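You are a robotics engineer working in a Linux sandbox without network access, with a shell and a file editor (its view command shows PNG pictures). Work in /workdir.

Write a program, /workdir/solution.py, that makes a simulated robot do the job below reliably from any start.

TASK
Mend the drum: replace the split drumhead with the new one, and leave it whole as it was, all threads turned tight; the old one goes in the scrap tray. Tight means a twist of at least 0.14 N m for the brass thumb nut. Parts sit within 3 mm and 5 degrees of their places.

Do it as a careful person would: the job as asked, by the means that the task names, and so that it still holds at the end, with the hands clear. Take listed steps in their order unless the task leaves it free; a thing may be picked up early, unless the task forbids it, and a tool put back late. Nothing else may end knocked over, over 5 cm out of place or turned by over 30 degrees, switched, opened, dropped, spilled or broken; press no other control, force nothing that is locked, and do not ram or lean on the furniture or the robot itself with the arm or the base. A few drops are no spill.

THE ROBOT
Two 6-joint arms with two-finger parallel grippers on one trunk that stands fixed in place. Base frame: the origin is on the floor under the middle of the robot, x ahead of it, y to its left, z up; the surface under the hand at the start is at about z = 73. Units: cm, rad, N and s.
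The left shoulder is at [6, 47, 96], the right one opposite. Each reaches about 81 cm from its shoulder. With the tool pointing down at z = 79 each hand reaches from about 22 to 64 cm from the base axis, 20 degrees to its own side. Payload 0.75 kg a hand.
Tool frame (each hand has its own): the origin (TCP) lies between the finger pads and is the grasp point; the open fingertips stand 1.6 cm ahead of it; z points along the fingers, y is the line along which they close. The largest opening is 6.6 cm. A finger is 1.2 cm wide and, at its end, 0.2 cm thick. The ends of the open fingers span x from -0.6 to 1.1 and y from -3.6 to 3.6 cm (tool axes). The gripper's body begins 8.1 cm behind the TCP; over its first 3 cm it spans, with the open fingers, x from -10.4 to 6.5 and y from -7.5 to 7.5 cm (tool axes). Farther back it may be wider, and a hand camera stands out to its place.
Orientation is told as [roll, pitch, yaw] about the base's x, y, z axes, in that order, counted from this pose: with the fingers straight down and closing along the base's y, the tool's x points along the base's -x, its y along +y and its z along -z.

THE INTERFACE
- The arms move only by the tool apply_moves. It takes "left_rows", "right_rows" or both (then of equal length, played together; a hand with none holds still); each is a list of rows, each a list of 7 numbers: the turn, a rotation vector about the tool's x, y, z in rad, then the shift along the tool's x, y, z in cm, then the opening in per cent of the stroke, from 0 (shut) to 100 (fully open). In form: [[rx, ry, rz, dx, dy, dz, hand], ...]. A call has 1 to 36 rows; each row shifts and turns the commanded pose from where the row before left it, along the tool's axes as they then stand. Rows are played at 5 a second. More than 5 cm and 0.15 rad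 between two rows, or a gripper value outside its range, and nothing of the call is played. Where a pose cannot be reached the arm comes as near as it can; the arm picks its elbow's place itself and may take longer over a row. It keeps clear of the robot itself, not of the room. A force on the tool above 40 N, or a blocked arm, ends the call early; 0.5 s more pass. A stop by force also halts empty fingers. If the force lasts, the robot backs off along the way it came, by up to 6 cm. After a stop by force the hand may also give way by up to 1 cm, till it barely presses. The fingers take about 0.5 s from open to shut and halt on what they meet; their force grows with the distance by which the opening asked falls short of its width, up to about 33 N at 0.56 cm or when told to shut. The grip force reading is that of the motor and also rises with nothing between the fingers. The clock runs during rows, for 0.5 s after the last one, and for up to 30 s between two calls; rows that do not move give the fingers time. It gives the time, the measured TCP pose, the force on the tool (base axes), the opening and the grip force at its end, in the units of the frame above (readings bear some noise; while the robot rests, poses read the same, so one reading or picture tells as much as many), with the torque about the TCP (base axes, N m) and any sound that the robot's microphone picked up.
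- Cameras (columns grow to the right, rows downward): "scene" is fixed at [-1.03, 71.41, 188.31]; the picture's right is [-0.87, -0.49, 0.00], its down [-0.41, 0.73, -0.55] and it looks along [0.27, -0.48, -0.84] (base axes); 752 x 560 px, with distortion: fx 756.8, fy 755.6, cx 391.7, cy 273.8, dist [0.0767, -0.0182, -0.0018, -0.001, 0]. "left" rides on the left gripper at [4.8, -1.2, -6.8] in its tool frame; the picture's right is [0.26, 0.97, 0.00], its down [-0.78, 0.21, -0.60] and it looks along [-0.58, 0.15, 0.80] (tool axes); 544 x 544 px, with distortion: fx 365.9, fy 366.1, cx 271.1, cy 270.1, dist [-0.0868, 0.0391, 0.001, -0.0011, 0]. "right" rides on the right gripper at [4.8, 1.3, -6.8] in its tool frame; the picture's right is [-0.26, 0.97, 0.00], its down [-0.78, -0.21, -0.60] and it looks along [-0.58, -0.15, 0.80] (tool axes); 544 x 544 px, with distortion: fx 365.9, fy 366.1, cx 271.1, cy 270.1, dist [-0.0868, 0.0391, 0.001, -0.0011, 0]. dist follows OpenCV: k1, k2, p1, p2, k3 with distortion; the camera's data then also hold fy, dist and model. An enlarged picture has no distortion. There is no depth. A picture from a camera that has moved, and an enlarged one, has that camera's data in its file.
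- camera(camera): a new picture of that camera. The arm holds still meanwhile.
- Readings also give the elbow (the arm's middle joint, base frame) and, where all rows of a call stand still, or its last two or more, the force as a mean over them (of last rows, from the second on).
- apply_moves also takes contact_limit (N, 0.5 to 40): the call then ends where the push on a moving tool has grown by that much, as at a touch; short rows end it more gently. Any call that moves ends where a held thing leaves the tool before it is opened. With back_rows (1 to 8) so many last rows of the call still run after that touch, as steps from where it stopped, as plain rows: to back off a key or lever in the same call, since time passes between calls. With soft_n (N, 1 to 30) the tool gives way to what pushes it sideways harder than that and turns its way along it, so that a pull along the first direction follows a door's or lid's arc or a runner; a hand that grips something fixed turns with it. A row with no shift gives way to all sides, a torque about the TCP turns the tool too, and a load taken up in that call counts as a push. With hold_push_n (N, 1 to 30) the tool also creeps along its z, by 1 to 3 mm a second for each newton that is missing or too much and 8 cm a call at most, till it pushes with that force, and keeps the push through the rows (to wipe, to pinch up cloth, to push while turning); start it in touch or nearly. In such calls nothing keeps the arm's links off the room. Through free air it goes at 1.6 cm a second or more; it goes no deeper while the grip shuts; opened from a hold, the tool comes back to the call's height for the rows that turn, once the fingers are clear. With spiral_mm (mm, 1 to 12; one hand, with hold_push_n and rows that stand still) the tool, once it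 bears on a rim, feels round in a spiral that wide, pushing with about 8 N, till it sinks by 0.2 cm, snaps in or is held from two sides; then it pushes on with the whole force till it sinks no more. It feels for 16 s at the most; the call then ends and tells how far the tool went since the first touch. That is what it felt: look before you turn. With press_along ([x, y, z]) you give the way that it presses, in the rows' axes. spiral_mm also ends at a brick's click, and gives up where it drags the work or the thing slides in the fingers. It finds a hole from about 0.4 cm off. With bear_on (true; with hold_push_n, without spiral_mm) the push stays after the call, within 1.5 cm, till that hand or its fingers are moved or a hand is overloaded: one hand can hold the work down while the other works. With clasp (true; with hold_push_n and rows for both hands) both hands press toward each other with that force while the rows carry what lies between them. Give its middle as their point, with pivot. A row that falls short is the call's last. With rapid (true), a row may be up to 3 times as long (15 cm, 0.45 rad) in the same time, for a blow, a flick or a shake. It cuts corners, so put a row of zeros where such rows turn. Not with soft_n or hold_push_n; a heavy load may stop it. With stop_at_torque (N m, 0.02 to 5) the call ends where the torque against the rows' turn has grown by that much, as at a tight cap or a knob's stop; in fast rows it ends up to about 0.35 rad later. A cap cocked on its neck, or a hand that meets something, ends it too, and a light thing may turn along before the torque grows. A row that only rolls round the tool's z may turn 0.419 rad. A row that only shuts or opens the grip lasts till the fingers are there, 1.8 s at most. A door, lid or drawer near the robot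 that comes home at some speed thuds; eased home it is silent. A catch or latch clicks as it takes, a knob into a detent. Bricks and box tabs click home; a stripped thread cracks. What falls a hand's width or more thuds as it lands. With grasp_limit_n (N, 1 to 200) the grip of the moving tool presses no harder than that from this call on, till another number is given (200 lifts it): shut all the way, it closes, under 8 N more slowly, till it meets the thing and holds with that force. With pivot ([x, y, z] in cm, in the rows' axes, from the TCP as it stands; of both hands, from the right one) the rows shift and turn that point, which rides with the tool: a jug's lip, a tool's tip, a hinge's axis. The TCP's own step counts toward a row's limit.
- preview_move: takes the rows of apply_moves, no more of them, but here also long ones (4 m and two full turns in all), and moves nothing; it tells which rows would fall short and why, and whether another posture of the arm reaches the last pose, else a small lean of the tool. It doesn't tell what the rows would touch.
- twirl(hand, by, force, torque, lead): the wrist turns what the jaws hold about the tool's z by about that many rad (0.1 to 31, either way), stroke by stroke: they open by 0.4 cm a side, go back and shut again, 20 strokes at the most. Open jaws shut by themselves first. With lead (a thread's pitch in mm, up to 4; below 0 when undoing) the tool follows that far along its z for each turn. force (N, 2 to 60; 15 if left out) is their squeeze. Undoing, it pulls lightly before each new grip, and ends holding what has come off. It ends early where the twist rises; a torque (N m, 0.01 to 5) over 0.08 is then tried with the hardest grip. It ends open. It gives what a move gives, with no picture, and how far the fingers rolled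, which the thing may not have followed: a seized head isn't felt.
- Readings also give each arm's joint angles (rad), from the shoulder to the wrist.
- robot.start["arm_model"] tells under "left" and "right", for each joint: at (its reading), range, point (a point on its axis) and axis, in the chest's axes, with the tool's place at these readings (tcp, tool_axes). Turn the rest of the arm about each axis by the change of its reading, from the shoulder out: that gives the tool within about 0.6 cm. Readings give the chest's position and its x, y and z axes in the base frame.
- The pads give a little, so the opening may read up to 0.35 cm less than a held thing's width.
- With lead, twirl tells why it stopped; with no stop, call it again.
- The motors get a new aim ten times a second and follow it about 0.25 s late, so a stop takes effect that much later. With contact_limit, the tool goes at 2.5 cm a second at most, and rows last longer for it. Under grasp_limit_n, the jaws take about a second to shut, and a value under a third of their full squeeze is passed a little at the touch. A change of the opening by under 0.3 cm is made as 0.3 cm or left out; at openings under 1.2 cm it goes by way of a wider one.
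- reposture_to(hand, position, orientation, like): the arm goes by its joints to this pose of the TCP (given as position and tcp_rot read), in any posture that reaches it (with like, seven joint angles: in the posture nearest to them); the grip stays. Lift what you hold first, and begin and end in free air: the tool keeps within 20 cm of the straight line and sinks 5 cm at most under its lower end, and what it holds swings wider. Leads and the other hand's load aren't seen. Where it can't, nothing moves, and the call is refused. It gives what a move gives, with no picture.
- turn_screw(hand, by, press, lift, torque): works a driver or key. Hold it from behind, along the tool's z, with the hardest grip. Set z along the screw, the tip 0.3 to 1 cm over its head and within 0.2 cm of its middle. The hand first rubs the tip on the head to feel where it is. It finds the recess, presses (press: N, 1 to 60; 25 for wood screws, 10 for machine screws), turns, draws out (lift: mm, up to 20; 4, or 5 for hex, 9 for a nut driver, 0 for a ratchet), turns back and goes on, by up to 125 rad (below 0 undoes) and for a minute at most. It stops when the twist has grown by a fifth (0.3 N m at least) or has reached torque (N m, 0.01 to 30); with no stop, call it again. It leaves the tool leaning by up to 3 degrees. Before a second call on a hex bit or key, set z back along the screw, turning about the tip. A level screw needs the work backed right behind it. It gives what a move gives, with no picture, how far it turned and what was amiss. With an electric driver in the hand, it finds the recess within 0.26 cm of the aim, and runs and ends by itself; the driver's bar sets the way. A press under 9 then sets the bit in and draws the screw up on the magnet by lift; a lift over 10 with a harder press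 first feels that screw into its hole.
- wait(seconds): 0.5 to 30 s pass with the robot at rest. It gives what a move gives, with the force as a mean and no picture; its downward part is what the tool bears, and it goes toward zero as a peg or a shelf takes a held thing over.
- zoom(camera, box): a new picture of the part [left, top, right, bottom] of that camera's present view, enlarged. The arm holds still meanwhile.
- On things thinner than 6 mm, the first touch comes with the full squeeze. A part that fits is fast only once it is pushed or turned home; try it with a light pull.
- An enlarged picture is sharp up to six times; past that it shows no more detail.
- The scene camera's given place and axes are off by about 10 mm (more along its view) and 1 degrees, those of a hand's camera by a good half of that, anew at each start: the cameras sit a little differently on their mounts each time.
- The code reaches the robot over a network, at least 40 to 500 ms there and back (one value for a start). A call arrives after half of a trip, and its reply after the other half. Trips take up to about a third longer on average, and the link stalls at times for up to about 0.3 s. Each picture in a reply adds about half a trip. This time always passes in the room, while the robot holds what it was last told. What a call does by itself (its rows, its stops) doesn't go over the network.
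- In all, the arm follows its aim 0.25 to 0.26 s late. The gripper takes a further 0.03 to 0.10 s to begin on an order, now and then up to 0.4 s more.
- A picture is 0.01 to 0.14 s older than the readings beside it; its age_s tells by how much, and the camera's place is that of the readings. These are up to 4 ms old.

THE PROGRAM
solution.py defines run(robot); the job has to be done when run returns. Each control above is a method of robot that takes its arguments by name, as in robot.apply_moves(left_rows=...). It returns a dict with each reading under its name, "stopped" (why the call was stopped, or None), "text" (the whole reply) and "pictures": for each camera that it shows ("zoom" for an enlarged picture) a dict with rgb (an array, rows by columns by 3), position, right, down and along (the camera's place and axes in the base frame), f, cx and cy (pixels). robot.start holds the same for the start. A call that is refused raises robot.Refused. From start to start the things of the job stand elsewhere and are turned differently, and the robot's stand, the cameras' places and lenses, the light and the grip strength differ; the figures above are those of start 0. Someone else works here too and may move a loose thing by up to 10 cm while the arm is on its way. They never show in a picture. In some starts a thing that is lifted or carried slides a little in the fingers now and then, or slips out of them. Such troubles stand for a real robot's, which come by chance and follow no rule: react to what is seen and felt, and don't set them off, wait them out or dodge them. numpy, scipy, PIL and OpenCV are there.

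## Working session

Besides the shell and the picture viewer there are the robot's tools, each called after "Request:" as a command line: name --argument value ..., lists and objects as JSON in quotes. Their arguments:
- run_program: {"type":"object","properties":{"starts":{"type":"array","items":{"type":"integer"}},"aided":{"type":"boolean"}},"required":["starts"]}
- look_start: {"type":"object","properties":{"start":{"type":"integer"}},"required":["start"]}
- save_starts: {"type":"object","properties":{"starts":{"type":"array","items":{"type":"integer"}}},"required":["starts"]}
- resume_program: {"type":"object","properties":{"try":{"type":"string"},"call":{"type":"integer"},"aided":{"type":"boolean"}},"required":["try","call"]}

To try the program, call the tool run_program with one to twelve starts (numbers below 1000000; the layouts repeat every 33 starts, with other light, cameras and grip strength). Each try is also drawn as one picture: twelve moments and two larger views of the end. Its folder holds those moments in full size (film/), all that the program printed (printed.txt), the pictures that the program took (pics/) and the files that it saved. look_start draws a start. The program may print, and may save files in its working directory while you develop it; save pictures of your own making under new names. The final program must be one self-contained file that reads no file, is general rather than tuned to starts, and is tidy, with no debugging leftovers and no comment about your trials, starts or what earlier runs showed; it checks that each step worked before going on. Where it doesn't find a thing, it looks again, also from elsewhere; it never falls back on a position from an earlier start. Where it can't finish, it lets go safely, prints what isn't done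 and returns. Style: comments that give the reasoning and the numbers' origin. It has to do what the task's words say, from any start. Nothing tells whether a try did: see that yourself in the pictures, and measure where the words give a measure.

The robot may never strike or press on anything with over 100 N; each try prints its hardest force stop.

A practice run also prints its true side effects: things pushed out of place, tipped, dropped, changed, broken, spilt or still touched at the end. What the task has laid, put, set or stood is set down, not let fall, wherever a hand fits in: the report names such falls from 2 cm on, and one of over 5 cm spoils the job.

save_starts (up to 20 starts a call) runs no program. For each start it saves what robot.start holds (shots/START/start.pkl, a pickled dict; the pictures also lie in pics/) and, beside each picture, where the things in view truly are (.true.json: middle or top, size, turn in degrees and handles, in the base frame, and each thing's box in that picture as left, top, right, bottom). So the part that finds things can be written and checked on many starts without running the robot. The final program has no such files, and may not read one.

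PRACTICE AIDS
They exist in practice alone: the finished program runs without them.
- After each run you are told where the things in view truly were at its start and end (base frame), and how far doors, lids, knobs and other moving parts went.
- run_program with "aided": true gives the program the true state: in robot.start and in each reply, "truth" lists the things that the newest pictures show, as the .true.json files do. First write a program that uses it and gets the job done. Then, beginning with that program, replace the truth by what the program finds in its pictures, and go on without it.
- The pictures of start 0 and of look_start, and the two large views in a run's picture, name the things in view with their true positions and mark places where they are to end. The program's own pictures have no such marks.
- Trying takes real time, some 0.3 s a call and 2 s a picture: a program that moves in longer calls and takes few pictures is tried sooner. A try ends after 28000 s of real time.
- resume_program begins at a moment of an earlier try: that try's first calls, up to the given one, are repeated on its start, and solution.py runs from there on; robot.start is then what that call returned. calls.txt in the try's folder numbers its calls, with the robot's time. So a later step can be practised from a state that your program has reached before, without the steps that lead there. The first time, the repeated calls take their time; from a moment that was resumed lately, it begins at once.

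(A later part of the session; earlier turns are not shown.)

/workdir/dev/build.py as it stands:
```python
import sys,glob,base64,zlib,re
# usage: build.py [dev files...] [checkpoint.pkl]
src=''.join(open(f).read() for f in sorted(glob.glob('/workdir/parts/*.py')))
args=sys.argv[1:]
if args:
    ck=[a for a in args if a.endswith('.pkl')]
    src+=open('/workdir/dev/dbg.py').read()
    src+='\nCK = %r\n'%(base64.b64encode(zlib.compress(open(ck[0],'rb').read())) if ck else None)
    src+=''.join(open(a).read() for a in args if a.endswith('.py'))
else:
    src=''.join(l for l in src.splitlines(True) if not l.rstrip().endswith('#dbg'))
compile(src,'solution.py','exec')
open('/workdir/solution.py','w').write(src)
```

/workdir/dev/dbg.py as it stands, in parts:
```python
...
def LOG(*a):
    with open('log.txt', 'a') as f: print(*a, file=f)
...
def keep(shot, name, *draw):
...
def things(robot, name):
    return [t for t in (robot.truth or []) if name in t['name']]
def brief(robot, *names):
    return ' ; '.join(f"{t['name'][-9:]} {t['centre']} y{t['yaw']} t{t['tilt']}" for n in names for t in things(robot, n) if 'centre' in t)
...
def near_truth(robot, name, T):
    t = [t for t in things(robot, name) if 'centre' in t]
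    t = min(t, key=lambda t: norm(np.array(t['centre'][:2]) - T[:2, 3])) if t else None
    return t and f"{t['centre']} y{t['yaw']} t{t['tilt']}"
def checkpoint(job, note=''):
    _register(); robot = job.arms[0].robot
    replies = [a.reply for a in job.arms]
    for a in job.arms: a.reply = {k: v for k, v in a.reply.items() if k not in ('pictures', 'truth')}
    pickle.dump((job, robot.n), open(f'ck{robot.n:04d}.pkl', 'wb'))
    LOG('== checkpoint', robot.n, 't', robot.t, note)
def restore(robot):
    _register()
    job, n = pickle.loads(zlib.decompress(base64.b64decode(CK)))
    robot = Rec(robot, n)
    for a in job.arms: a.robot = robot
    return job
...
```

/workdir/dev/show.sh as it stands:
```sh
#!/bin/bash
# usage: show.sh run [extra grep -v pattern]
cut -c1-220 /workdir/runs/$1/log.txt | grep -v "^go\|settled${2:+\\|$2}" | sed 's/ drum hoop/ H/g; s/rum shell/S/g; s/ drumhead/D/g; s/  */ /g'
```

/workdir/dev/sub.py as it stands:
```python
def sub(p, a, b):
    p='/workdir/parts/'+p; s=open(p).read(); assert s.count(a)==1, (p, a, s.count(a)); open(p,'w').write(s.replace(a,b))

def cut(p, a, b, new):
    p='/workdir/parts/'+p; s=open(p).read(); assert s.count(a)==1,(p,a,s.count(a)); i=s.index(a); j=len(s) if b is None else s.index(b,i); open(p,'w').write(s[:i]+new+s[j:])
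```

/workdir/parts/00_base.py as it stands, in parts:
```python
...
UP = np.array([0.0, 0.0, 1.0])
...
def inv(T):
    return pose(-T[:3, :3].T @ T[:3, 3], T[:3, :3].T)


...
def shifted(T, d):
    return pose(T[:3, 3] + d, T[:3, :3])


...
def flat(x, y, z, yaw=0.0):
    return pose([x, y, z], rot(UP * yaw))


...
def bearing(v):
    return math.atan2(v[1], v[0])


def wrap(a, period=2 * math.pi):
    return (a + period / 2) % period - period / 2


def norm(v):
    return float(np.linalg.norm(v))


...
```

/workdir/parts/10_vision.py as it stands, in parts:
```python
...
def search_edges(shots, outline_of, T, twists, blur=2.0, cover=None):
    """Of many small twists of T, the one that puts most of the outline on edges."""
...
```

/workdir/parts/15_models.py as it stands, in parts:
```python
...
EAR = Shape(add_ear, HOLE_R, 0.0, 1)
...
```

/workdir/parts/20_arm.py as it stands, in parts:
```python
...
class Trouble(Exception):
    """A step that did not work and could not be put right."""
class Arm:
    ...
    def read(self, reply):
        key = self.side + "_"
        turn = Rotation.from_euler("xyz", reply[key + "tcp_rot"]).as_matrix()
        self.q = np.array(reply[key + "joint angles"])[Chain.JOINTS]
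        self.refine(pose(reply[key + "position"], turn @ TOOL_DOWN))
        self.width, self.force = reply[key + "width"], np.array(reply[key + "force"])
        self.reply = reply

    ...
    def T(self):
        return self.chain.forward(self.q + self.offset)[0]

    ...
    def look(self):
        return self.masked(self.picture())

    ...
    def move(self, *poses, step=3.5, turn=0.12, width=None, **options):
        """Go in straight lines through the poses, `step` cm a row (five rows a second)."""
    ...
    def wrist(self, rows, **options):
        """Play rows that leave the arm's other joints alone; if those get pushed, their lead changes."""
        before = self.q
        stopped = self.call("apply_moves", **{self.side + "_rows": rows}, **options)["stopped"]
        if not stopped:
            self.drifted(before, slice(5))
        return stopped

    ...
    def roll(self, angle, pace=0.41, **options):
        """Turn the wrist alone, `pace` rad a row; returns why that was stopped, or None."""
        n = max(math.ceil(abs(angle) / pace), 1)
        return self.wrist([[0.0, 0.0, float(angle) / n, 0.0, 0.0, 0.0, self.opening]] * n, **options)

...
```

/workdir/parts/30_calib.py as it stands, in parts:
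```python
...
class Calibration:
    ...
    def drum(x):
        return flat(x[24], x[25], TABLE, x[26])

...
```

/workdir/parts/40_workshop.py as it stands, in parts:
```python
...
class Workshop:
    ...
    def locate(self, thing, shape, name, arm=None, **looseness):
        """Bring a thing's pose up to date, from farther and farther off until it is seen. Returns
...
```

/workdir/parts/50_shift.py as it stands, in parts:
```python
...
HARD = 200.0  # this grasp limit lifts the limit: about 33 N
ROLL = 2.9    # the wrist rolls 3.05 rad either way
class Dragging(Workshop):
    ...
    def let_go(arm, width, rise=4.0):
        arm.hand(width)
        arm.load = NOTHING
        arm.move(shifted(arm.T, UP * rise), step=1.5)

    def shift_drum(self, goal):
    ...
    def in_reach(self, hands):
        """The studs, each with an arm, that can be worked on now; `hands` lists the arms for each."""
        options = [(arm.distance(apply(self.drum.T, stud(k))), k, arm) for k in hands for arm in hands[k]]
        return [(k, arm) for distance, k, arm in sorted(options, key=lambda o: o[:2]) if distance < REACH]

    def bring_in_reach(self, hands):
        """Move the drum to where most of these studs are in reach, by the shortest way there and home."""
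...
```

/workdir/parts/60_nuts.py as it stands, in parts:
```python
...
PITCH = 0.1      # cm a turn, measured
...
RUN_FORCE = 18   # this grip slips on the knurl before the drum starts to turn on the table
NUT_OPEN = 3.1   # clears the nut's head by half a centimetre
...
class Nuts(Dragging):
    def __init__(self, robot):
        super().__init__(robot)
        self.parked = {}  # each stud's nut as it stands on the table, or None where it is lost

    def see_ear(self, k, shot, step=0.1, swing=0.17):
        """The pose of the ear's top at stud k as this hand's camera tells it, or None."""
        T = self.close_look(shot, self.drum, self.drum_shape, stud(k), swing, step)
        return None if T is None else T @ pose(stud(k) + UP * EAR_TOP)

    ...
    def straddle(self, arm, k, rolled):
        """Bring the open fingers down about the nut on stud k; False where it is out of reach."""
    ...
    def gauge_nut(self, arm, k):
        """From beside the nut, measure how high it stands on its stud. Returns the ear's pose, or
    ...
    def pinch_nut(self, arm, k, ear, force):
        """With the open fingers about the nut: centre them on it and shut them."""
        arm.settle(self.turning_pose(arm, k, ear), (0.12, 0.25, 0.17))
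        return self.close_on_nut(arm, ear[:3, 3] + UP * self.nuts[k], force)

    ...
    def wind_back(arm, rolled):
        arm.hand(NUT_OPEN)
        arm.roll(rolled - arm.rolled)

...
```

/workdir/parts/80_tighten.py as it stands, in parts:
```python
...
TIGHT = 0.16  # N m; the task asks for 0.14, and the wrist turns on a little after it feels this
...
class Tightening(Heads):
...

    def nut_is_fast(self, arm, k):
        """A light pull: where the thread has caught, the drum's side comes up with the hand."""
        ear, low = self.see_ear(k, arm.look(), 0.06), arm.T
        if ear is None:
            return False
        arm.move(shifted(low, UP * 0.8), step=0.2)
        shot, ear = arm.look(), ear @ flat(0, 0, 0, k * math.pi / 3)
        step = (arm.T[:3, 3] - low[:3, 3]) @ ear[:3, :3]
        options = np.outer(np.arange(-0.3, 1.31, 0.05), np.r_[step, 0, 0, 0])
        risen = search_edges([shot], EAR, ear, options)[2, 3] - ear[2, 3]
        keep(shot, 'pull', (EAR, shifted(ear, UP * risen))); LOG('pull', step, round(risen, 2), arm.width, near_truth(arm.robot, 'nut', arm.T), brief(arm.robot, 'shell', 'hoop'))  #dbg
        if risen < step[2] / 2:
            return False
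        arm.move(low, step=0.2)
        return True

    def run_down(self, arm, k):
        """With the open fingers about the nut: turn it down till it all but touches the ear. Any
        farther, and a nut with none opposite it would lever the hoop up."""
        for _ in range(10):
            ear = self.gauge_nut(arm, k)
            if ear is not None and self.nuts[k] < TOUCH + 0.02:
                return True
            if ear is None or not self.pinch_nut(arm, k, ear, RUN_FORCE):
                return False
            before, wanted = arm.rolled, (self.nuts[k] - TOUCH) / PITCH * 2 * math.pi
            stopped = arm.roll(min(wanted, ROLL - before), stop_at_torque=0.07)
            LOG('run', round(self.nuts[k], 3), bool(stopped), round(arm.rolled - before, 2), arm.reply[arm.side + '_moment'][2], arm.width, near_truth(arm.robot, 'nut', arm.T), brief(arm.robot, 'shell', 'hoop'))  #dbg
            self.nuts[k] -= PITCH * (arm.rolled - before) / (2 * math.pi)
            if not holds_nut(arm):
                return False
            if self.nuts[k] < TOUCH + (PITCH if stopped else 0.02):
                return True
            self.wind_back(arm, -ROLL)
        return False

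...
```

Request:
resume_program --try "043_start11" --call 723 --aided true

```text
start 11: the program ran to its end; ended at 2185 s after 415 calls; force stops 0; side effects: none; picture: runs/044_start11/film.png
truly, at the start (base frame, cm): blue drum shell middle [47.5, -3.8, 76.2], turned -132.0 degrees; drum hoop middle [47.5, -3.8, 79.0], turned -132.0 degrees; new drumhead middle [47.0, -32.1, 77.5], turned -92.0 degrees; brass thumb nut middle [45.4, -14.0, 79.5], turned -132.0 degrees; brass thumb nut middle [55.3, -10.8, 79.5], turned -132.0 degrees; brass thumb nut middle [57.4, -0.6, 79.5], turned -132.0 degrees; brass thumb nut middle [49.6, 6.3, 79.5], turned -132.0 degrees; brass thumb nut middle [39.8, 3.1, 79.5], turned -132.0 degrees; brass thumb nut middle [37.6, -7.1, 79.5], turned -132.0 degrees; split drumhead middle [47.5, -3.8, 78.0], turned -132.0 degrees; drum scrap top [55.7, 29.8, 73.4], turned -92.0 degrees
truly, at the end (base frame, cm): blue drum shell middle [43.1, -2.1, 76.2], turned -118.0 degrees; drum hoop middle [43.0, -2.1, 78.9], turned -118.0 degrees; new drumhead middle [43.0, -2.1, 78.0], turned -176.0 degrees; brass thumb nut middle [43.4, -12.5, 79.5], turned -29.0 degrees; brass thumb nut middle [52.2, -7.0, 79.5], turned -5.0 degrees; brass thumb nut middle [42.7, 8.3, 79.5], turned 5.0 degrees; brass thumb nut middle [33.9, 2.8, 79.5], turned -150.0 degrees; brass thumb nut middle [34.2, -7.6, 79.5], turned -134.0 degrees; split drumhead middle [56.5, 28.2, 74.1], turned 44.0 degrees; drum scrap top [55.7, 29.8, 73.4], turned -92.0 degrees; scrap tray middle [55.7, 29.8, 74.4], turned -92.0 degrees; drum leaflet middle [79.4, -10.2, 86.3], turned -100.0 degrees; round wooden rest middle [47.0, -32.1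, 75.5], turned -92.0 degrees
```

```bash
cd /workdir && dev/show.sh 044_start11 'close\|^run\|   nut ' | cut -c1-200
```

```text
[1] locate drum 0.84 350 [-0.107 -0.195 -0.064 0.002 0.009 0.009]
#### nut on 1 right 1474.7
[4] held 0.92 107 [ 0.145 -0. 2.495] -> [0.129 0.009 2.498]
fetched 2.07 [35.6, -14.8, 77.2] y74.0 t0
[5] held 0.89 107 [0.129 0.009 2.498] -> [0.134 0.01 2.485]
[6] ear 0.95 61 [-0.09 -0.02 -0.05 0. -0. 0.02]
[7] stud 0.82 28 [ 0.052 -0.018 -0. ]
over stud [ 0.044 -0.065 -1.338] [-3.4 -3.3 0.9] [37.2, -8.0, 80.8] y167.0 t1
on stud [ 0.083 0.115 -1.056] [ 3.3 2. 15.8] [37.1, -8.2, 80.5] y168.0 t1
[8] held 0.92 107 [0.134 0.01 2.485] -> [0.138 0.007 2.468]
[9] ear 0.97 60 [-0.038 -0.03 -0.037 0. -0. 0.019]
[10] stud 0.75 28 [ 0.119 -0.032 -0. ]
over stud [ 0.019 0.109 -1.386] [10. 11.8 -2.8] [37.1, -8.1, 80.9] y168.0 t1
on stud [-0.006 -0.173 -1.064] [-5.6 -7.6 3.4] [37.2, -7.9, 80.5] y168.0 t1
[11] held 0.93 107 [0.138 0.007 2.468] -> [0.132 0.005 2.475]
[12] ear 0.95 63 [ 0.031 0.029 -0.025 0. 0. -0.029]
[13] stud 0.82 28 [ 0.075 -0.054 0. ]
over stud [-0.027 -0.049 -1.376] [1.1 1.6 3.1] [37.2, -8.0, 80.9] y168.0 t1
on stud [-0.111 0.115 -0.641] [-2.3 -2.3 5.3] [37.1, -8.1, 80.1] y168.0 t0
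first turn None [-0.078 -0.166 0.55 ] [-1.9 -2.5 7. ] [37.1, -8.1, 80.1] y-88.0 t0
[15] pull [0.224 0.021 0.123] 0.1 2.07 [36.9, -8.2, 80.2] y-88.0 t0 S [44.0, -0.6, 76.2] y17.0 t0 ; H [44.0, -0.6, 79.0] y17.0 t0
== checkpoint 813 t 1628.2 nut 1 on
[22] locate drum 0.83 366 [ 0.055 0.054 -0.089 0.002 0.011 0.015]
[23] locate drum 0.82 372 [ 0.015 0.032 -0.085 0.003 0.012 0. ]
bring (np.float64(274.63240295052975), np.float64(45.5), np.float64(-2.0), np.float64(0.7349863833845367)) [43.992 -0.808 73. ] 2.8849863833845397
[24] locate drum 0.85 372 [-0.014 -0.018 -0.089 0.002 0.011 0.001]
shift [-1.747 0.789 0. -0. -0. -2.151] S [43.6, -0.8, 76.2] y15.0 t0
wall right 0.2 [ 0.027 -0.053 -0.04 -0.003 0.001 -0.017]
[26] locate drum 0.84 371 [ 0.15 -0.021 -0.07 -0.006 0.003 -0.011]
shift [-0.445 -0.487 0. 0. 0. -0.431] S [44.9, -1.5, 76.2] y-83.0 t0
wall right 0.2 [-0.113 -0.12 0.113 0.002 -0.003 -0.015]
[28] locate drum 0.89 383 [-0.137 -0.068 -0.074 -0.002 -0.001 -0.011]
shift [0.094 0.033 0. 0. 0. 0.002] S [45.1, -2.1, 76.2] y-108.0 t0
[29] locate drum 0.88 383 [ 0.014 0.017 -0.104 -0.002 -0.002 -0. ]
#### nut on 2 left 1676.3
[32] held 0.94 107 [ 0.079 -0. 2.342] -> [0.129 0.018 2.299]
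fetched 2.07 [32.8, 4.9, 76.8] y-34.0 t1
[33] held 0.92 107 [0.129 0.018 2.299] -> [0.135 0.014 2.295]
[34] ear 0.97 73 [ 0.156 -0.02 -0.027 0. 0. -0.014]
[35] stud 0.89 28 [ 0.018 -0.063 -0. ]
over stud [ 0.013 -0.012 -1.18 ] [-6.5 9.7 0.4] [35.2, 1.2, 80.7] y56.0 t1
on stud [-0.003 0.016 -0.626] [ 8.6 -13.8 -0.9] [35.2, 1.2, 80.1] y55.0 t0
first turn None [-0.215 0.064 0.576] [ 3.7 -6.2 -3.6] [35.2, 1.2, 80.1] y159.0 t0
[37] pull [-0.08 -0.267 0.226] 0.24 2.07 [35.3, 1.4, 80.3] y159.0 t1 S [45.1, -2.0, 76.3] y-109.0 t1 ; H [45.1, -2.1, 79.0] y-110.0 t1
== checkpoint 907 t 1799.3 nut 2 on
[44] locate drum 0.89 424 [ 0.148 0.35 -0.088 -0.002 -0.002 -0.024]
#### nut on 4 right 1806.5
[47] held 0.96 107 [ 0.128 -0. 2.678] -> [0.051 0.003 2.64 ]
fetched 2.03 [43.4, -18.8, 76.9] y-42.0 t0
[48] held 0.93 107 [0.051 0.003 2.64 ] -> [0.068 0.009 2.609]
[49] ear 0.97 71 [ 0.044 0.028 0.04 0. -0. 0.002]
[50] stud 0.57 28 [0.186 0.154 0. ]
over stud [-0.021 -0.054 -1.347] [-12. -9.9 -0.3] [46.3, -11.9, 80.9] y54.0 t1
on stud [-0.052 0.012 -0.886] [ 3.4 3.4 10. ] [46.3, -11.9, 80.5] y53.0 t1
first turn None [-0.062 -0.096 0.486] [-1.9 -1.8 4.5] [46.2, -12.0, 80.0] y157.0 t0
[52] pull [-0.032 -0.177 0.07 ] 0.07 2.03 [46.1, -12.0, 80.1] y157.0 t0 S [44.4, -1.7, 76.2] y-111.0 t0 ; H [44.4, -1.8, 79.0] y-111.0 t0
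== checkpoint 973 t 1926.8 nut 4 on
[59] locate drum 0.88 454 [-0.12 -0.04 -0.088 -0.002 -0.003 -0.003]
#### nut on 3 right 1929.7
[62] held 0.77 107 [ 0.166 -0. 2.497] -> [0.135 0.001 2.456]
fetched 2.07 [32.3, -9.9, 76.8] y-96.0 t1
[63] held 0.81 107 [0.135 0.001 2.456] -> [0.115 0.005 2.481]
[64] ear 0.99 70 [-0.038 -0.022 -0.068 0. 0. 0.009]
[65] stud 0.82 28 [-0.018 0.024 0. ]
over stud [ 0.001 0.044 -1.392] [1. 2.1 3.4] [36.0, -8.0, 80.9] y-8.0 t0
on stud [ 0.02 0.131 -0.659] [ 0.5 -0.8 10.4] [36.0, -8.1, 80.1] y-8.0 t0
first turn None [-0.019 -0.144 0.588] [-4.6 -5.2 7.8] [36.0, -8.0, 80.1] y97.0 t0
[67] pull [0.155 0.024 0.05 ] 0.03 2.07 [35.9, -8.1, 80.1] y96.0 t0 S [44.2, -1.8, 76.2] y-113.0 t0 ; H [44.1, -1.9, 79.0] y-113.0 t0
== checkpoint 1034 t 2047.8 nut 3 on
[74] locate drum 0.9 454 [-0.261 -0.247 -0.112 -0.001 -0.004 0.015]
#### tighten 3 right
 turn 0 0 0.07 -0.015 [34.7, -8.1, 79.6] y127.0 t0 H [43.2, -2.3, 79.0] y-116.0 t0 ; S [43.3, -2.3, 76.2] y-116.0 t0
 turn 0 1 0.05 0.037 [34.7, -8.2, 79.6] y98.0 t0 H [43.2, -2.3, 79.0] y-116.0 t0 ; S [43.3, -2.3, 76.2] y-116.0 t0
 turn 0 2 0.03 -0.01 [34.7, -8.2, 79.6] y69.0 t0 H [43.2, -2.4, 79.0] y-116.0 t0 ; S [43.3, -2.3, 76.2] y-116.0 t0
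 turn 0 3 0.04 -0.013 [34.7, -8.2, 79.5] y40.0 t0 H [43.2, -2.4, 79.0] y-116.0 t0 ; S [43.3, -2.3, 76.2] y-115.0 t0
 turn 0 4 0.04 -0.004 [34.7, -8.2, 79.5] y12.0 t0 H [43.2, -2.4, 79.0] y-116.0 t0 ; S [43.3, -2.3, 76.2] y-115.0 t0
 turn 0 5 0.03 0.001 [34.7, -8.2, 79.5] y-17.0 t0 H [43.2, -2.4, 79.0] y-116.0 t0 ; S [43.3, -2.3, 76.2] y-115.0 t0
 turn 0 6 0.06 0.0 [34.7, -8.2, 79.5] y-46.0 t0 H [43.2, -2.4, 79.0] y-116.0 t0 ; S [43.3, -2.3, 76.2] y-115.0 t0
 turn 0 7 0.04 0.002 [34.7, -8.2, 79.5] y-74.0 t0 H [43.2, -2.4, 79.0] y-116.0 t0 ; S [43.3, -2.3, 76.2] y-116.0 t0
 turn 0 8 0.02 -0.369 [34.7, -8.2, 79.5] y-103.0 t0 H [43.2, -2.4, 79.0] y-116.0 t0 ; S [43.3, -2.3, 76.2] y-116.0 t0
 turn 0 9 0.12 0.352 [34.7, -8.1, 79.5] y-131.0 t0 H [43.2, -2.3, 78.9] y-116.0 t0 ; S [43.3, -2.3, 76.2] y-116.0 t0
#### tighten 4 right
 turn 0 0 0.01 -0.004 [44.0, -12.7, 79.6] y172.0 t0 H [43.2, -2.4, 79.0] y-116.0 t0 ; S [43.3, -2.3, 76.2] y-116.0 t0
 turn 0 1 0.07 0.008 [43.9, -12.7, 79.6] y143.0 t0 H [43.2, -2.3, 79.0] y-116.0 t0 ; S [43.2, -2.3, 76.2] y-116.0 t0
 turn 0 2 0.07 -0.001 [43.9, -12.7, 79.6] y114.0 t0 H [43.1, -2.3, 79.0] y-116.0 t0 ; S [43.2, -2.3, 76.2] y-116.0 t0
 turn 0 3 0.04 0.006 [43.8, -12.7, 79.6] y86.0 t0 H [43.1, -2.3, 79.0] y-117.0 t0 ; S [43.2, -2.3, 76.2] y-117.0 t0
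 turn 0 4 0.02 0.001 [43.7, -12.7, 79.6] y57.0 t0 H [43.1, -2.4, 79.0] y-117.0 t0 ; S [43.2, -2.3, 76.2] y-117.0 t0
 turn 0 5 0.05 0.001 [43.7, -12.7, 79.7] y29.0 t0 H [43.1, -2.3, 79.0] y-117.0 t0 ; S [43.1, -2.3, 76.2] y-117.0 t1
 turn 0 6 0.02 -0.194 [43.7, -12.7, 79.7] y0.0 t1 H [43.1, -2.3, 79.0] y-117.0 t1 ; S [43.1, -2.3, 76.2] y-117.0 t1
 turn 0 7 0.16 0.186 [43.7, -12.7, 79.7] y-28.0 t1 H [43.1, -2.3, 79.0] y-117.0 t1 ; S [43.1, -2.3, 76.3] y-117.0 t1
#### tighten 2 left
 turn 0 0 -0.02 0.013 [33.9, 2.5, 79.6] y77.0 t0 H [43.1, -2.3, 79.0] y-117.0 t0 ; S [43.2, -2.2, 76.2] y-117.0 t0
 turn 0 1 0.06 0.007 [33.9, 2.5, 79.5] y49.0 t0 H [43.1, -2.3, 79.0] y-117.0 t0 ; S [43.2, -2.2, 76.2] y-117.0 t0
 turn 0 2 0.03 -0.008 [33.9, 2.6, 79.5] y20.0 t0 H [43.1, -2.3, 79.0] y-118.0 t0 ; S [43.2, -2.2, 76.2] y-117.0 t0
 turn 0 3 0.0 -0.003 [33.9, 2.6, 79.5] y-9.0 t0 H [43.1, -2.2, 79.0] y-118.0 t0 ; S [43.1, -2.2, 76.2] y-118.0 t0
 turn 0 4 0.02 -0.006 [33.9, 2.7, 79.5] y-37.0 t0 H [43.0, -2.2, 79.0] y-118.0 t0 ; S [43.1, -2.2, 76.2] y-118.0 t0
 turn 0 5 0.06 0.007 [33.9, 2.8, 79.5] y-66.0 t0 H [43.0, -2.2, 79.0] y-118.0 t0 ; S [43.1, -2.1, 76.2] y-118.0 t0
 turn 0 6 0.14 0.003 [33.9, 2.8, 79.5] y-94.0 t0 H [43.0, -2.2, 79.0] y-118.0 t0 ; S [43.1, -2.1, 76.2] y-118.0 t0
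 turn 0 7 0.15 -0.001 [33.9, 2.8, 79.5] y-123.0 t0 H [43.0, -2.2, 78.9] y-118.0 t0 ; S [43.1, -2.1, 76.2] y-118.0 t0
 turn 0 8 0.29 0.006 [33.9, 2.8, 79.5] y-150.0 t0 H [43.0, -2.2, 78.9] y-118.0 t0 ; S [43.1, -2.2, 76.2] y-118.0 t0
#### tighten 1 left
 turn 0 0 0.02 -0.272 [42.8, 8.3, 79.5] y63.0 t0 H [43.0, -2.2, 78.9] y-118.0 t0 ; S [43.1, -2.1, 76.2] y-118.0 t0
 turn 0 1 0.07 -0.114 [42.7, 8.3, 79.5] y34.0 t0 H [43.0, -2.2, 78.9] y-118.0 t0 ; S [43.1, -2.1, 76.2] y-118.0 t0
 turn 0 2 0.02 0.051 [42.7, 8.3, 79.5] y5.0 t0 H [43.0, -2.1, 78.9] y-118.0 t0 ; S [43.1, -2.1, 76.2] y-118.0 t0
```

```bash
cd /workdir && cat > dev/e27.py <<'E'
class Job(Tightening): pass
def yaws(robot, arm):
    t = [t for t in things(robot, 'nut') if 'centre' in t]
    t = min(t, key=lambda t: norm(np.array(t['centre'][:2]) - arm.T[:2, 3]))
    s = things(robot, 'shell')[0]
    return t['yaw'], s['yaw'], s['tilt'], t['centre'][2]
def tight(job, robot, k, arm):
    LOG('#### tighten', k, arm.side, robot.t)
    if not job.straddle(arm, k, -ROLL): return False
    done = False
    for s in range(3):
        ear = job.gauge_nut(arm, k); job.pinch_nut(arm, k, ear, HARD)
        robot.camera(camera=arm.side); y0 = yaws(robot, arm)[1]; t = 0; r0 = arm.rolled
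        while arm.rolled < ROLL - .3:
            step = .25 if t > .07 else .4
            arm.wrist([[0, 0, step, 0, 0, 0, 0]] + [[0] * 7] * 3); t = arm.reply[arm.side + '_moment'][2]
            robot.camera(camera=arm.side); y = yaws(robot, arm)
            LOG('   turn', round(arm.rolled - r0, 2), 'T', t, 'rel', wrap(y[0] - y[1], 360), 'shell', y[1] - y0, y[2], y[3], arm.force)
            done = abs(y[1] - y0) >= 8 or t > .4
            if done: break
        job.nuts[k] -= PITCH * (arm.rolled - r0) / 2 / math.pi
        if done: break
        job.wind_back(arm, -ROLL)
    job.let_go(arm, NUT_OPEN)
    job.locate(job.drum, job.drum_shape, "drum")
    return True
def run(robot):
    job = restore(robot); robot = job.arms[0].robot
    for rnd in range(2):
        todo = set(range(6))
        job.locate(job.drum, job.drum_shape, "drum")
        while todo:
            hands = {k: job.arms for k in todo}
            if not job.in_reach(hands):
                job.bring_in_reach(hands); continue
            k, arm = job.in_reach(hands)[-1]
            if tight(job, robot, k, arm): todo.remove(k)
        checkpoint(job, 'round')
E
python3 dev/build.py dev/e27.py runs/044_start11/ck1034.pkl
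```

```text
(no output)
```

Request:
resume_program --try "044_start11" --call 1034 --aided true

```text
start 11: the program crashed; ended at 2494 s after 326 calls; force stops 0; side effects: none; picture: runs/045_start11/film.png
truly, at the start (base frame, cm): blue drum shell middle [47.5, -3.8, 76.2], turned -132.0 degrees; drum hoop middle [47.5, -3.8, 79.0], turned -132.0 degrees; new drumhead middle [47.0, -32.1, 77.5], turned -92.0 degrees; brass thumb nut middle [45.4, -14.0, 79.5], turned -132.0 degrees; brass thumb nut middle [55.3, -10.8, 79.5], turned -132.0 degrees; brass thumb nut middle [57.4, -0.6, 79.5], turned -132.0 degrees; brass thumb nut middle [49.6, 6.3, 79.5], turned -132.0 degrees; brass thumb nut middle [39.8, 3.1, 79.5], turned -132.0 degrees; brass thumb nut middle [37.6, -7.1, 79.5], turned -132.0 degrees; split drumhead middle [47.5, -3.8, 78.0], turned -132.0 degrees; drum scrap top [55.7, 29.8, 73.4], turned -92.0 degrees
truly, at the end (base frame, cm): blue drum shell middle [44.7, -6.6, 76.2], turned 128.0 degrees; drum hoop middle [44.7, -6.5, 78.9], turned 128.0 degrees; new drumhead middle [44.8, -6.5, 78.0], turned 69.0 degrees; brass thumb nut middle [35.1, -2.6, 79.5], turned -140.0 degrees; brass thumb nut middle [36.5, -12.9, 79.5], turned -145.0 degrees; brass thumb nut middle [46.2, -16.9, 79.5], turned -127.0 degrees; brass thumb nut middle [54.4, -10.5, 79.5], turned 118.0 degrees; brass thumb nut middle [52.9, -0.2, 79.5], turned 77.0 degrees; brass thumb nut middle [43.3, 3.7, 79.5], turned 74.0 degrees; split drumhead middle [56.5, 28.2, 74.1], turned 44.0 degrees; drum scrap top [55.7, 29.8, 73.4], turned -92.0 degrees; round wooden rest middle [47.0, -32.1, 75.5], turned -92.0 degrees; scrap tray middle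 [55.7, 29.8, 74.4], turned -92.0 degrees
Traceback (most recent call last):
  File "solution.py", line 2182, in run
    if tight(job, robot, k, arm): todo.remove(k)
       ~~~~~^^^^^^^^^^^^^^^^^^^^
  File "solution.py", line 2157, in tight
    ear = job.gauge_nut(arm, k); job.pinch_nut(arm, k, ear, HARD)
                                 ~~~~~~~~~~~~~^^^^^^^^^^^^^^^^^^^
  File "solution.py", line 1406, in pinch_nut
    arm.settle(self.turning_pose(arm, k, ear), (0.12, 0.25, 0.17))
               ~~~~~~~~~~~~~~~~~^^^^^^^^^^^^^
  File "solution.py", line 1376, in turning_pose
    return arm.plumb(ear[:3, 3] + UP * (OVER_EAR + TIP)) @ pose([-aside, 0, 0])
                     ~~~^^^^^^^
TypeError: 'NoneType' object is not subscriptable
```

```bash
cd /workdir && dev/show.sh 045_start11 'locate\|^wall\|^shift' | cut -c1-170
```

```text
#### tighten 1 left 2051.1
[2] close 0.87 550 [-0.084 0.072 0.029 0.001 0.006 -0.002]
[3] close 0.73 182 [-0.035 0.014 -0.034 -0.003 0.001 0.003]
 nut 1 0.9 107 lift 0.041 in tool [ 0.217 -0.015 3.096] [42.5, 8.1, 79.5] y93.0 t0 [43.3, -2.3, 76.2] y-116.0 t0
 turn 0.4 T 0.04 rel -174.0 shell 0.0 0 79.5 [ 1.3 -0.1 6.3]
 turn 0.79 T 0.07 rel 163.0 shell 0.0 0 79.5 [-1.3 1.6 5. ]
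 turn 1.19 T 0.09 rel 140.0 shell 0.0 0 79.5 [-1.8 3.2 4.3]
 turn 1.44 T 0.08 rel 126.0 shell 0.0 0 79.5 [-5.8 6.7 1.4]
 turn 1.69 T 0.12 rel 112.0 shell 0.0 0 79.5 [-2.7 3.1 3.8]
 turn 1.95 T 0.05 rel 97.0 shell 0.0 0 79.5 [-1.6 1.7 3.5]
 turn 2.35 T 0.08 rel 73.0 shell 1.0 0 79.5 [-4.5 4.3 2. ]
 turn 2.59 T 0.05 rel 59.0 shell 1.0 0 79.5 [ 0.7 -0.8 5. ]
 turn 3.0 T 0.07 rel 36.0 shell 1.0 0 79.5 [-8.8 7. 3.5]
 turn 3.39 T 0.15 rel 14.0 shell 1.0 0 79.5 [-4.5 4.6 4.5]
 turn 3.63 T 0.16 rel 3.0 shell 1.0 0 79.5 [-4.1 2.7 4.3]
 turn 3.87 T 0.24 rel -2.0 shell 0.0 0 79.5 [-0.3 -0.7 3.4]
 turn 4.12 T 0.28 rel -7.0 shell -5.0 0 79.5 [ 3. -3.1 5.6]
 turn 4.37 T 0.28 rel -10.0 shell -10.0 0 79.5 [-1. 1.6 3. ]
#### tighten 2 left 2111.1
[5] close 0.9 552 [-0.071 -0.079 -0.016 -0.004 0.002 -0. ]
[6] close 0.89 161 [-0.204 0.078 -0.022 -0.002 0.001 -0.006]
 nut 2 0.91 104 lift 0.055 in tool [0.127 0.181 2.983] [33.4, 4.1, 79.6] y97.0 t0 [41.9, -1.8, 76.2] y-125.0 t0
 turn 0.39 T 0.05 rel -160.0 shell 0.0 0 79.6 [-2.5 3.6 4.9]
 turn 0.8 T -0.02 rel 176.0 shell 0.0 0 79.5 [-1.1 3.4 4.7]
 turn 1.19 T 0.03 rel 155.0 shell -1.0 0 79.5 [-4. 7.4 2.3]
 turn 1.59 T 0.0 rel 132.0 shell -1.0 0 79.5 [-2.3 5. 4.4]
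 turn 1.99 T 0.05 rel 109.0 shell -1.0 0 79.5 [-1.7 4.7 2. ]
 turn 2.39 T 0.09 rel 86.0 shell -1.0 0 79.5 [-1.3 1.9 3.3]
 turn 2.64 T 0.07 rel 72.0 shell -1.0 0 79.5 [-1.6 3. 3.5]
 turn 3.05 T 0.0 rel 48.0 shell -1.0 0 79.5 [-0.6 1.7 2. ]
 turn 3.44 T 0.05 rel 25.0 shell -1.0 0 79.5 [-3.4 4.4 2.5]
 turn 3.85 T 0.01 rel 2.0 shell -1.0 0 79.5 [-0.6 0.2 3.7]
 turn 4.24 T 0.01 rel -20.0 shell -1.0 0 79.5 [ 3.2 -4.9 6.2]
 turn 4.62 T 0.23 rel -42.0 shell -1.0 0 79.5 [ 0.7 -1.3 6.6]
 turn 4.86 T 0.25 rel -48.0 shell -6.0 0 79.5 [ 0.8 -1.1 6.2]
 turn 5.11 T 0.27 rel -51.0 shell -8.0 0 79.5 [ 1.4 -1.1 6.5]
#### tighten 3 right 2174.2
[8] close 0.83 555 [-0.088 -0.002 0.004 0.001 -0.002 -0. ]
[9] close 0.9 182 [ 0.081 0.068 -0.149 0.002 -0.002 -0.003]
 nut 3 0.94 107 lift 0.056 in tool [ 0.317 -0.072 2.991] [31.7, -5.6, 79.6] y138.0 t0 [41.6, -2.5, 76.2] y-133.0 t0
 turn 0.39 T 0.05 rel -112.0 shell 0.0 0 79.6 [2. 4.3 5.1]
 turn 0.79 T 0.1 rel -135.0 shell 1.0 0 79.6 [0.6 1.1 1.5]
 turn 1.04 T 0.03 rel -150.0 shell 1.0 0 79.6 [-0.1 0.6 1.5]
 turn 1.44 T 0.0 rel -173.0 shell 1.0 0 79.6 [1.3 1. 1.5]
 turn 1.84 T 0.07 rel 165.0 shell 1.0 0 79.5 [0.9 0.6 1.6]
 turn 2.24 T 0.06 rel 141.0 shell 2.0 0 79.5 [0.1 0.7 0.7]
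 turn 2.64 T 0.02 rel 118.0 shell 2.0 0 79.5 [2.4 3. 2.4]
 turn 3.05 T 0.03 rel 95.0 shell 2.0 0 79.5 [ 1.5 -0.1 1.5]
 turn 3.44 T 0.06 rel 72.0 shell 2.0 0 79.5 [-0.6 -4.1 3.9]
 turn 3.84 T 0.03 rel 50.0 shell 1.0 0 79.5 [2.9 2.8 6.1]
 turn 4.24 T 0.09 rel 27.0 shell 1.0 0 79.5 [2.5 1.7 4.6]
 turn 4.49 T 0.07 rel 13.0 shell 1.0 0 79.5 [ 0.1 -2.7 3.7]
 turn 4.89 T 0.06 rel -8.0 shell 0.0 0 79.5 [-0.9 -2.2 2.1]
 turn 5.28 T 0.13 rel -31.0 shell 0.0 0 79.5 [3.1 4.4 6.8]
 turn 5.53 T 0.14 rel -39.0 shell 0.0 0 79.5 [3.3 5.2 5.7]
[10] close 0.89 180 [-0.311 0.036 -0.15 0.002 -0.002 -0.002]
 nut 3 0.9 103 lift -0.032 in tool [ 0.147 -0.203 2.825] [31.4, -5.7, 79.5] y-173.0 t0 [41.3, -2.6, 76.2] y-133.0 t0
 turn 0.4 T 0.19 rel -46.0 shell -2.0 0 79.5 [-6.6 -9. 0. ]
 turn 0.62 T 0.27 rel -48.0 shell -5.0 0 79.5 [-6.1 -5.7 -0.2]
 turn 0.88 T 0.24 rel -52.0 shell -7.0 0 79.5 [-2.1 -1.5 -0.7]
 turn 1.14 T 0.18 rel -54.0 shell -6.0 0 79.5 [-4.2 -4.1 -0.1]
 turn 1.39 T 0.17 rel -53.0 shell -12.0 0 79.5 [1.8 4.6 0.1]
#### tighten 5 right 2246.3
[12] close 0.88 562 [ 0.068 -0.027 0.044 -0.002 0. 0.001]
[13] close 0.85 415 [-0. 0.096 -0.005 -0. -0.001 -0. ]
 nut 5 0.94 107 lift 0.001 in tool [0.272 0.126 2.934] [47.5, -12.8, 79.5] y-31.0 t0 [41.5, -4.3, 76.2] y-144.0 t0
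 turn 0.37 T 0.25 rel 100.0 shell 0.0 0 79.5 [ 0.1 -0.1 5.5]
 turn 0.62 T 0.37 rel 93.0 shell -2.0 0 79.5 [7.2 5.8 7.6]
 turn 0.87 T 0.29 rel 89.0 shell -3.0 0 79.5 [2.6 1.5 6.4]
 turn 1.13 T 0.2 rel 90.0 shell -4.0 0 79.5 [-2.8 -1.9 3.9]
 turn 1.37 T 0.35 rel 89.0 shell -6.0 0 79.5 [4.6 3.8 6.2]
 turn 1.64 T 0.21 rel 88.0 shell -6.0 0 79.5 [-0.3 0.1 3. ]
 turn 1.87 T 0.27 rel 88.0 shell -9.0 0 79.5 [1.9 1.1 7.9]
#### tighten 4 right 2282.7
[15] close 0.85 554 [-0.007 -0.063 0.032 0.003 0.002 -0.001]
[16] close 0.9 177 [ 0.017 0.142 -0.11 0.001 -0.001 0.006]
 nut 4 0.99 106 lift 0.055 in tool [ 0.388 -0.052 2.872] [36.5, -12.5, 79.5] y164.0 t0 [42.1, -3.7, 76.2] y-153.0 t0
 turn 0.39 T 0.05 rel -65.0 shell 0.0 0 79.5 [-1.9 -1.7 3.2]
 turn 0.8 T 0.07 rel -88.0 shell 0.0 0 79.5 [-5.5 -6.2 3.3]
 turn 1.19 T 0.09 rel -111.0 shell 0.0 0 79.5 [-4.6 -4. 2.3]
 turn 1.45 T 0.09 rel -125.0 shell 0.0 0 79.5 [-5. -6.9 1.2]
 turn 1.69 T 0.11 rel -139.0 shell 0.0 0 79.5 [-6.3 -7.6 1.4]
 turn 1.94 T 0.06 rel -153.0 shell 0.0 0 79.5 [-6.7 -6.8 0.8]
 turn 2.34 T 0.07 rel -176.0 shell 0.0 0 79.5 [-5.1 -4.9 0.5]
 turn 2.74 T 0.09 rel 161.0 shell 0.0 0 79.5 [-2.5 -2.6 0.5]
 turn 2.99 T 0.06 rel 147.0 shell 0.0 0 79.5 [-3.5 -4.6 1.7]
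 turn 3.39 T 0.1 rel 124.0 shell 0.0 0 79.5 [-5. -4.3 2.1]
 turn 3.63 T 0.14 rel 110.0 shell 0.0 0 79.5 [-3.1 -2.4 2.1]
 turn 3.87 T 0.3 rel 99.0 shell 0.0 0 79.5 [-1.3 -2.7 2.2]
 turn 4.12 T 0.27 rel 94.0 shell -7.0 0 79.5 [-4.5 -3.1 0.2]
 turn 4.38 T 0.16 rel 92.0 shell -18.0 0 79.5 [-0.5 0.7 1.2]
bring (np.float64(79.56089056257895), np.float64(44.0), np.float64(-6.0), np.float64(-0.9680837429111114)) [44.557 -5.343 73. ] -0.3680837429111029
[20] close 0.81 261 [-0.093 -0.014 0.001 -0.002 -0. 0.001]
[22] close 0.82 201 [-0.198 -0.07 0.056 -0.002 0.001 -0. ]
#### tighten 0 right 2370.9
[24] close 0.93 549 [ 0.086 0.065 0.107 -0.001 -0.003 -0.002]
[25] close 0.78 420 [-0.102 0.101 0.022 0.001 -0.001 -0.001]
 nut 0 0.91 107 lift -0.003 in tool [ 0.143 -0.01 3.169] [49.4, -14.5, 79.5] y36.0 t0 [43.5, -5.9, 76.2] y155.0 t0
 turn 0.39 T 0.04 rel -141.0 shell 0.0 0 79.5 [-5.8 -3.9 4.2]
 turn 0.79 T 0.02 rel -164.0 shell 0.0 0 79.5 [-7.8 -5. 4.1]
 turn 1.19 T 0.06 rel 174.0 shell -1.0 0 79.5 [-10.9 -6.7 3. ]
 turn 1.59 T 0.04 rel 151.0 shell -1.0 0 79.5 [1.8 2.2 4.7]
 turn 1.99 T 0.04 rel 128.0 shell -1.0 0 79.5 [1.8 1.6 4.4]
 turn 2.36 T 0.34 rel 110.0 shell -2.0 0 79.5 [-0.8 -1.6 5.6]
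 turn 2.62 T 0.29 rel 106.0 shell -5.0 0 79.5 [-3.7 -2.2 5.7]
 turn 2.88 T 0.13 rel 106.0 shell -5.0 0 79.5 [ 0.5 -0.2 6.1]
 turn 3.12 T 0.27 rel 106.0 shell -9.0 0 79.5 [2.3 1. 7.1]
== checkpoint 1299 t 2408.4 round
#### tighten 3 left 2410.1
[28] close 0.81 549 [ 0.015 -0.101 -0.013 -0. -0.004 -0.003]
[29] close 0.82 178 [-0.103 -0.034 -0.039 0.002 -0.001 0.007]
 nut 3 0.85 107 lift -0.056 in tool [ 0.199 -0.029 3.285] [39.6, 3.8, 79.5] y93.0 t0 [44.2, -5.5, 76.2] y146.0 t0
 turn 0.38 T 0.19 rel -53.0 shell -11.0 0 79.5 [-0.6 2.1 5.1]
#### tighten 4 right 2440.0
[31] close 0.83 516 [ 0.001 -0.125 -0.008 0.005 -0.004 -0. ]
[32] close 0.88 149 [-0.14 0.145 -0.113 0.002 -0. 0.01 ]
 nut 4 0.92 107 lift -0.012 in tool [0.317 0.234 2.983] [32.6, -3.6, 79.5] y-131.0 t0 [42.7, -6.0, 76.2] y137.0 t0
 turn 0.37 T 0.25 rel 92.0 shell -3.0 0 79.5 [1.6 2.3 3.6]
 turn 0.64 T 0.06 rel 92.0 shell -3.0 0 79.5 [-0.4 0.3 3.9]
 turn 1.03 T 0.15 rel 92.0 shell -3.0 0 79.5 [-3.1 -1.8 4.1]
 call 1334 apply_moves | stopped in row 4 (right hand): the held thing left the tool; the commanded pose is now the measured one | stopped in row 4 (right hand): the held
 turn 1.29 T 0.06 rel 92.0 shell -2.0 0 79.5 [0.3 1. 1.4]
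 turn 1.69 T 0.01 rel 91.0 shell -1.0 0 79.5 [-0.4 -1.4 -1.8]
 turn 2.09 T 0.03 rel 91.0 shell -1.0 0 79.5 [-1.2 -2.4 -0.9]
 turn 2.49 T 0.06 rel 91.0 shell -1.0 0 79.5 [-1.7 -2.4 -0.2]
 turn 2.89 T 0.05 rel 91.0 shell -1.0 0 79.5 [-0.4 -1.4 -0.6]
 turn 3.29 T 0.02 rel 91.0 shell -1.0 0 79.5 [-1.8 -2.8 -0.5]
 turn 3.69 T 0.03 rel 91.0 shell -1.0 0 79.5 [-2. -1.8 0. ]
 turn 4.09 T 0.01 rel 91.0 shell -1.0 0 79.5 [-1. -2.3 -0.1]
 turn 4.49 T 0.04 rel 91.0 shell -1.0 0 79.5 [1.9 3. 1.2]
 turn 4.89 T 0.04 rel 91.0 shell -1.0 0 79.5 [4.4 7.3 0.6]
 turn 5.29 T 0.05 rel 91.0 shell -1.0 0 79.5 [ 3.2 4.7 -0.2]
 turn 5.69 T 0.0 rel 91.0 shell -1.0 0 79.5 [-1.4 -2.2 -0.2]
[33] close 0.12 147 [-2.884 1.443 0.042 -0. -0. 0.268]
```

```bash
cd /workdir && grep -c "^run" runs/044_start11/log.txt; grep "^run" runs/044_start11/log.txt | cut -c1-60 | awk '{printf "%s %s %s %s %s | ", $2,$3,$4,$5,$6} END {print ""}'; grep -h "call " runs/04[345]_start11/log.txt | cut -c1-200 | head; grep -n "stop" runs/03[3-9]*/log.txt | cut -c1-220 | head -5; cat runs/045_start11/calls.txt | tail -3
```

```text
24
0.557 False 5.77 0.08 2.11 | 0.463 False 5.78 -0.02 2.07 | 0.369 False 5.78 0.09 2.11 | 0.285 False 5.78 -0.01 2.11 | 0.197 False 5.81 -0.03 2.07 | 0.102 False 3.24 0.07 2.07 | 0.551 False 5.79 0.05 2.07 | 0.462 False 5.79 0.06 2.07 | 0.373 False 5.78 0.04 2.07 | 0.283 False 5.79 0.05 2.07 | 0.193 False 5.79 0.02 2.07 | 0.104 False 3.36 0.09 2.07 | 0.546 False 5.79 0.0 2.07 | 0.45 False 5.79 0.02 2.07 | 0.354 False 5.78 0.02 2.07 | 0.263 False 5.78 0.01 2.07 | 0.171 False 5.79 0.0 2.07 | 0.079 False 1.81 0.02 2.07 | 0.543 False 5.78 0.01 2.11 | 0.453 False 5.77 0.04 2.11 | 0.359 False 5.77 0.05 2.11 | 0.263 False 5.79 0.01 2.11 | 0.169 False 5.77 0.02 2.11 | 0.074 False 1.53 0.0 2.11 | 
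   call 1334 apply_moves | stopped in row 4 (right hand): the held thing left the tool; the commanded pose is now the measured one | stopped in row 4 (right hand): the held thing left the tool; the co
runs/034_start11/log.txt:78:   call 625 apply_moves | stopped in row 14 (left hand): the torque grew by the amount asked; the commanded pose is now the measured one | stopped in row 14 (left hand): the torque grew by the
runs/034_start11/log.txt:79:first turn stopped in row 14 (left hand): the torque grew by the amount asked; the commanded pose is now the measured one [0.574 0.004 0.485] [ 1.8 -1.2 -0.5] [41.1, 8.7, 80.0] y-118.0 t0
runs/034_start11/log.txt:83:   call 630 apply_moves | stopped in row 6 (left hand): the held thing left the tool; the commanded pose is now the measured one | stopped in row 6 (left hand): the held thing left the tool; t
runs/034_start11/log.txt:84:run 0.496 stopped in row 6 (left hand): the held thing left the tool; the commanded pose is now the measured one -0.97 -0.03 0.08 drum hoop [44.5, -1.6, 79.3] y7.0 t3
runs/036_start11/log.txt:15:   call 435 apply_moves | stopped in row 3 (right hand): the held thing left the tool; the commanded pose is now the measured one | stopped in row 3 (right hand): the held thing left the tool;
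1358 2489.2 s apply_moves
1359 2492.8 s apply_moves
1360 2493.2 s camera
```

```bash
cd /workdir && python3 - <<'E'
exec(open('/workdir/dev/sub.py').read())
cut('80_tighten.py','    def nut_is_fast','    def run_down','''    def nut_is_fast(self, arm, k):
        """A light pull: where the thread has caught, the hand gets no farther from the ear."""
        ear, low = self.see_ear(k, arm.look(), 0.06), arm.T
        if ear is None:
            return False
        arm.move(shifted(low, UP * 1.0), step=0.25)
        shot, ear = arm.look(), ear @ flat(0, 0, 0, k * math.pi / 3)
        step = (arm.T[:3, 3] - low[:3, 3]) @ ear[:3, :3]
        options = np.outer(np.arange(-0.3, 1.31, 0.05), np.r_[step, 0, 0, 0])
        risen = search_edges([shot], EAR, ear, options)[2, 3] - ear[2, 3]
        keep(shot, 'pull', (EAR, shifted(ear, UP * risen))); LOG('pull', step, round(risen, 2), arm.width, near_truth(arm.robot, 'nut', arm.T), brief(arm.robot, 'shell', 'hoop'))  #dbg
        if step[2] - risen > 0.4:
            return False
        arm.move(low, step=0.25)
        return True

''')
s=open('/workdir/parts/80_tighten.py').read()
s+='''
    def tighten(self, arm, k):
        """Turn a nut home: first to its seat with the light grip, then on with the hard one. It is
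        tight once the wrist feels the twist, or once the whole drum turns along on the table,
        which takes about 0.2 N m."""
        if not self.straddle(arm, k, -ROLL):
            return False
        seated = tight = False
        for _ in range(5):
            ear = self.gauge_nut(arm, k)
            if ear is None or not self.pinch_nut(arm, k, ear, HARD if seated else RUN_FORCE):
                break
            if self.nuts[k] < -0.25:
                raise Trouble("a nut finds nothing to bear on")
            start, before = self.drum.T, arm.rolled
            if seated:
                tight = "torque" in (arm.roll(0.5, pace=0.17, stop_at_torque=TIGHT) or "")
                LOG('tight', tight, round(arm.rolled - before, 2), arm.width, rel_yaw(arm))  #dbg
                break
            seated = bool(arm.roll(ROLL - before, pace=0.3, stop_at_torque=0.07))
            LOG('seat', seated, round(self.nuts[k], 3), round(arm.rolled - before, 2), arm.width, rel_yaw(arm))  #dbg
            self.nuts[k] -= PITCH * (arm.rolled - before) / (2 * math.pi)
            self.wind_back(arm, -ROLL)
        self.let_go(arm, NUT_OPEN)
        before = self.drum.T
        self.locate(self.drum, self.drum_shape, "drum")
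        LOG('along', bearing((inv(self.drum.T) @ before)[:3, 0]))  #dbg
        return tight or (seated and bearing((inv(self.drum.T) @ before)[:3, 0]) > 0.2)

    def tighten_nuts(self):
        self.locate(self.drum, self.drum_shape, "drum")
        for _ in range(18):
            hands = {k: self.arms for k in self.slack}
            if not self.in_reach(hands):
                self.bring_in_reach(hands)
                continue
            k, arm = self.in_reach(hands)[-1]
            LOG('#### tighten', k, arm.side, arm.robot.t)  #dbg
            if self.tighten(arm, k):
                self.slack.remove(k)
            if not self.slack:
                return
        raise Trouble("a nut does not get tight")
'''
s=s.replace("            start, before = self.drum.T, arm.rolled\n","            before = arm.rolled\n")
open('/workdir/parts/80_tighten.py','w').write(s)
sub('60_nuts.py','''        self.parked = {}  # each stud's nut as it stands on the table, or None where it is lost
''','''        self.parked = {}  # each stud's nut as it stands on the table, or None where it is lost
        self.slack = set(range(6))  # the nuts that are still to be tightened on the new head
''')
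open('/workdir/dev/dbg.py','a').write('''def rel_yaw(arm):
    robot = arm.robot
    if not robot.truth: return ''
    robot.camera(camera=arm.side)
    t = [t for t in things(robot, 'nut') if 'centre' in t]; s = things(robot, 'shell')
    if not t or not s: return ''
    t = min(t, key=lambda t: norm(np.array(t['centre'][:2]) - arm.T[:2, 3]))
    return f"rel {wrap(t['yaw'] - s[0]['yaw'], 360)} shell {s[0]['yaw']}"
''')
E
cat > dev/e28.py <<'E'
class Job(Tightening): pass
def run(robot):
    job = restore(robot); robot = job.arms[0].robot
    for rnd in range(2):
        job.slack = set(range(6))
        job.tighten_nuts()
        checkpoint(job, 'round')
    job.shift_drum(job.drum_home.T)
E
python3 dev/build.py dev/e28.py runs/044_start11/ck1034.pkl
```

```text
(no output)
```

Request:
resume_program --try "044_start11" --call 1034 --aided true

```text
start 11: the program crashed; ended at 2701 s after 393 calls; force stops 0; side effects: none; picture: runs/046_start11/film.png
truly, at the start (base frame, cm): blue drum shell middle [47.5, -3.8, 76.2], turned -132.0 degrees; drum hoop middle [47.5, -3.8, 79.0], turned -132.0 degrees; new drumhead middle [47.0, -32.1, 77.5], turned -92.0 degrees; brass thumb nut middle [45.4, -14.0, 79.5], turned -132.0 degrees; brass thumb nut middle [55.3, -10.8, 79.5], turned -132.0 degrees; brass thumb nut middle [57.4, -0.6, 79.5], turned -132.0 degrees; brass thumb nut middle [49.6, 6.3, 79.5], turned -132.0 degrees; brass thumb nut middle [39.8, 3.1, 79.5], turned -132.0 degrees; brass thumb nut middle [37.6, -7.1, 79.5], turned -132.0 degrees; split drumhead middle [47.5, -3.8, 78.0], turned -132.0 degrees; drum scrap top [55.7, 29.8, 73.4], turned -92.0 degrees
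truly, at the end (base frame, cm): blue drum shell middle [46.8, -3.2, 76.2], turned -127.0 degrees; drum hoop middle [46.8, -3.3, 78.9], turned -127.0 degrees; new drumhead middle [46.8, -3.2, 78.0], turned 175.0 degrees; brass thumb nut middle [45.6, -13.6, 79.5], turned -28.0 degrees; brass thumb nut middle [55.2, -9.5, 79.5], turned -40.0 degrees; brass thumb nut middle [56.4, 0.9, 79.5], turned -116.0 degrees; brass thumb nut middle [48.1, 7.1, 79.5], turned -131.0 degrees; brass thumb nut middle [38.5, 3.0, 79.5], turned -170.0 degrees; brass thumb nut middle [37.3, -7.3, 79.5], turned -171.0 degrees; split drumhead middle [56.5, 28.2, 74.1], turned 44.0 degrees; drum scrap top [55.7, 29.8, 73.4], turned -92.0 degrees; round wooden rest middle [47.0, -32.1, 75.5], turned -92.0 degrees; drum leaflet middle [79.4, -10.2, 86.3], turned -100.0 degrees; scrap tray middle [55.7, 29.8, 74.4], turned -92.0 degrees
Traceback (most recent call last):
  File "solution.py", line 2205, in run
    job.shift_drum(job.drum_home.T)
    ~~~~~~~~~~~~~~^^^^^^^^^^^^^^^^^
  File "solution.py", line 1299, in shift_drum
    raise Trouble("the drum could not be brought where it was needed")
<run_path>.Trouble: the drum could not be brought where it was needed
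```

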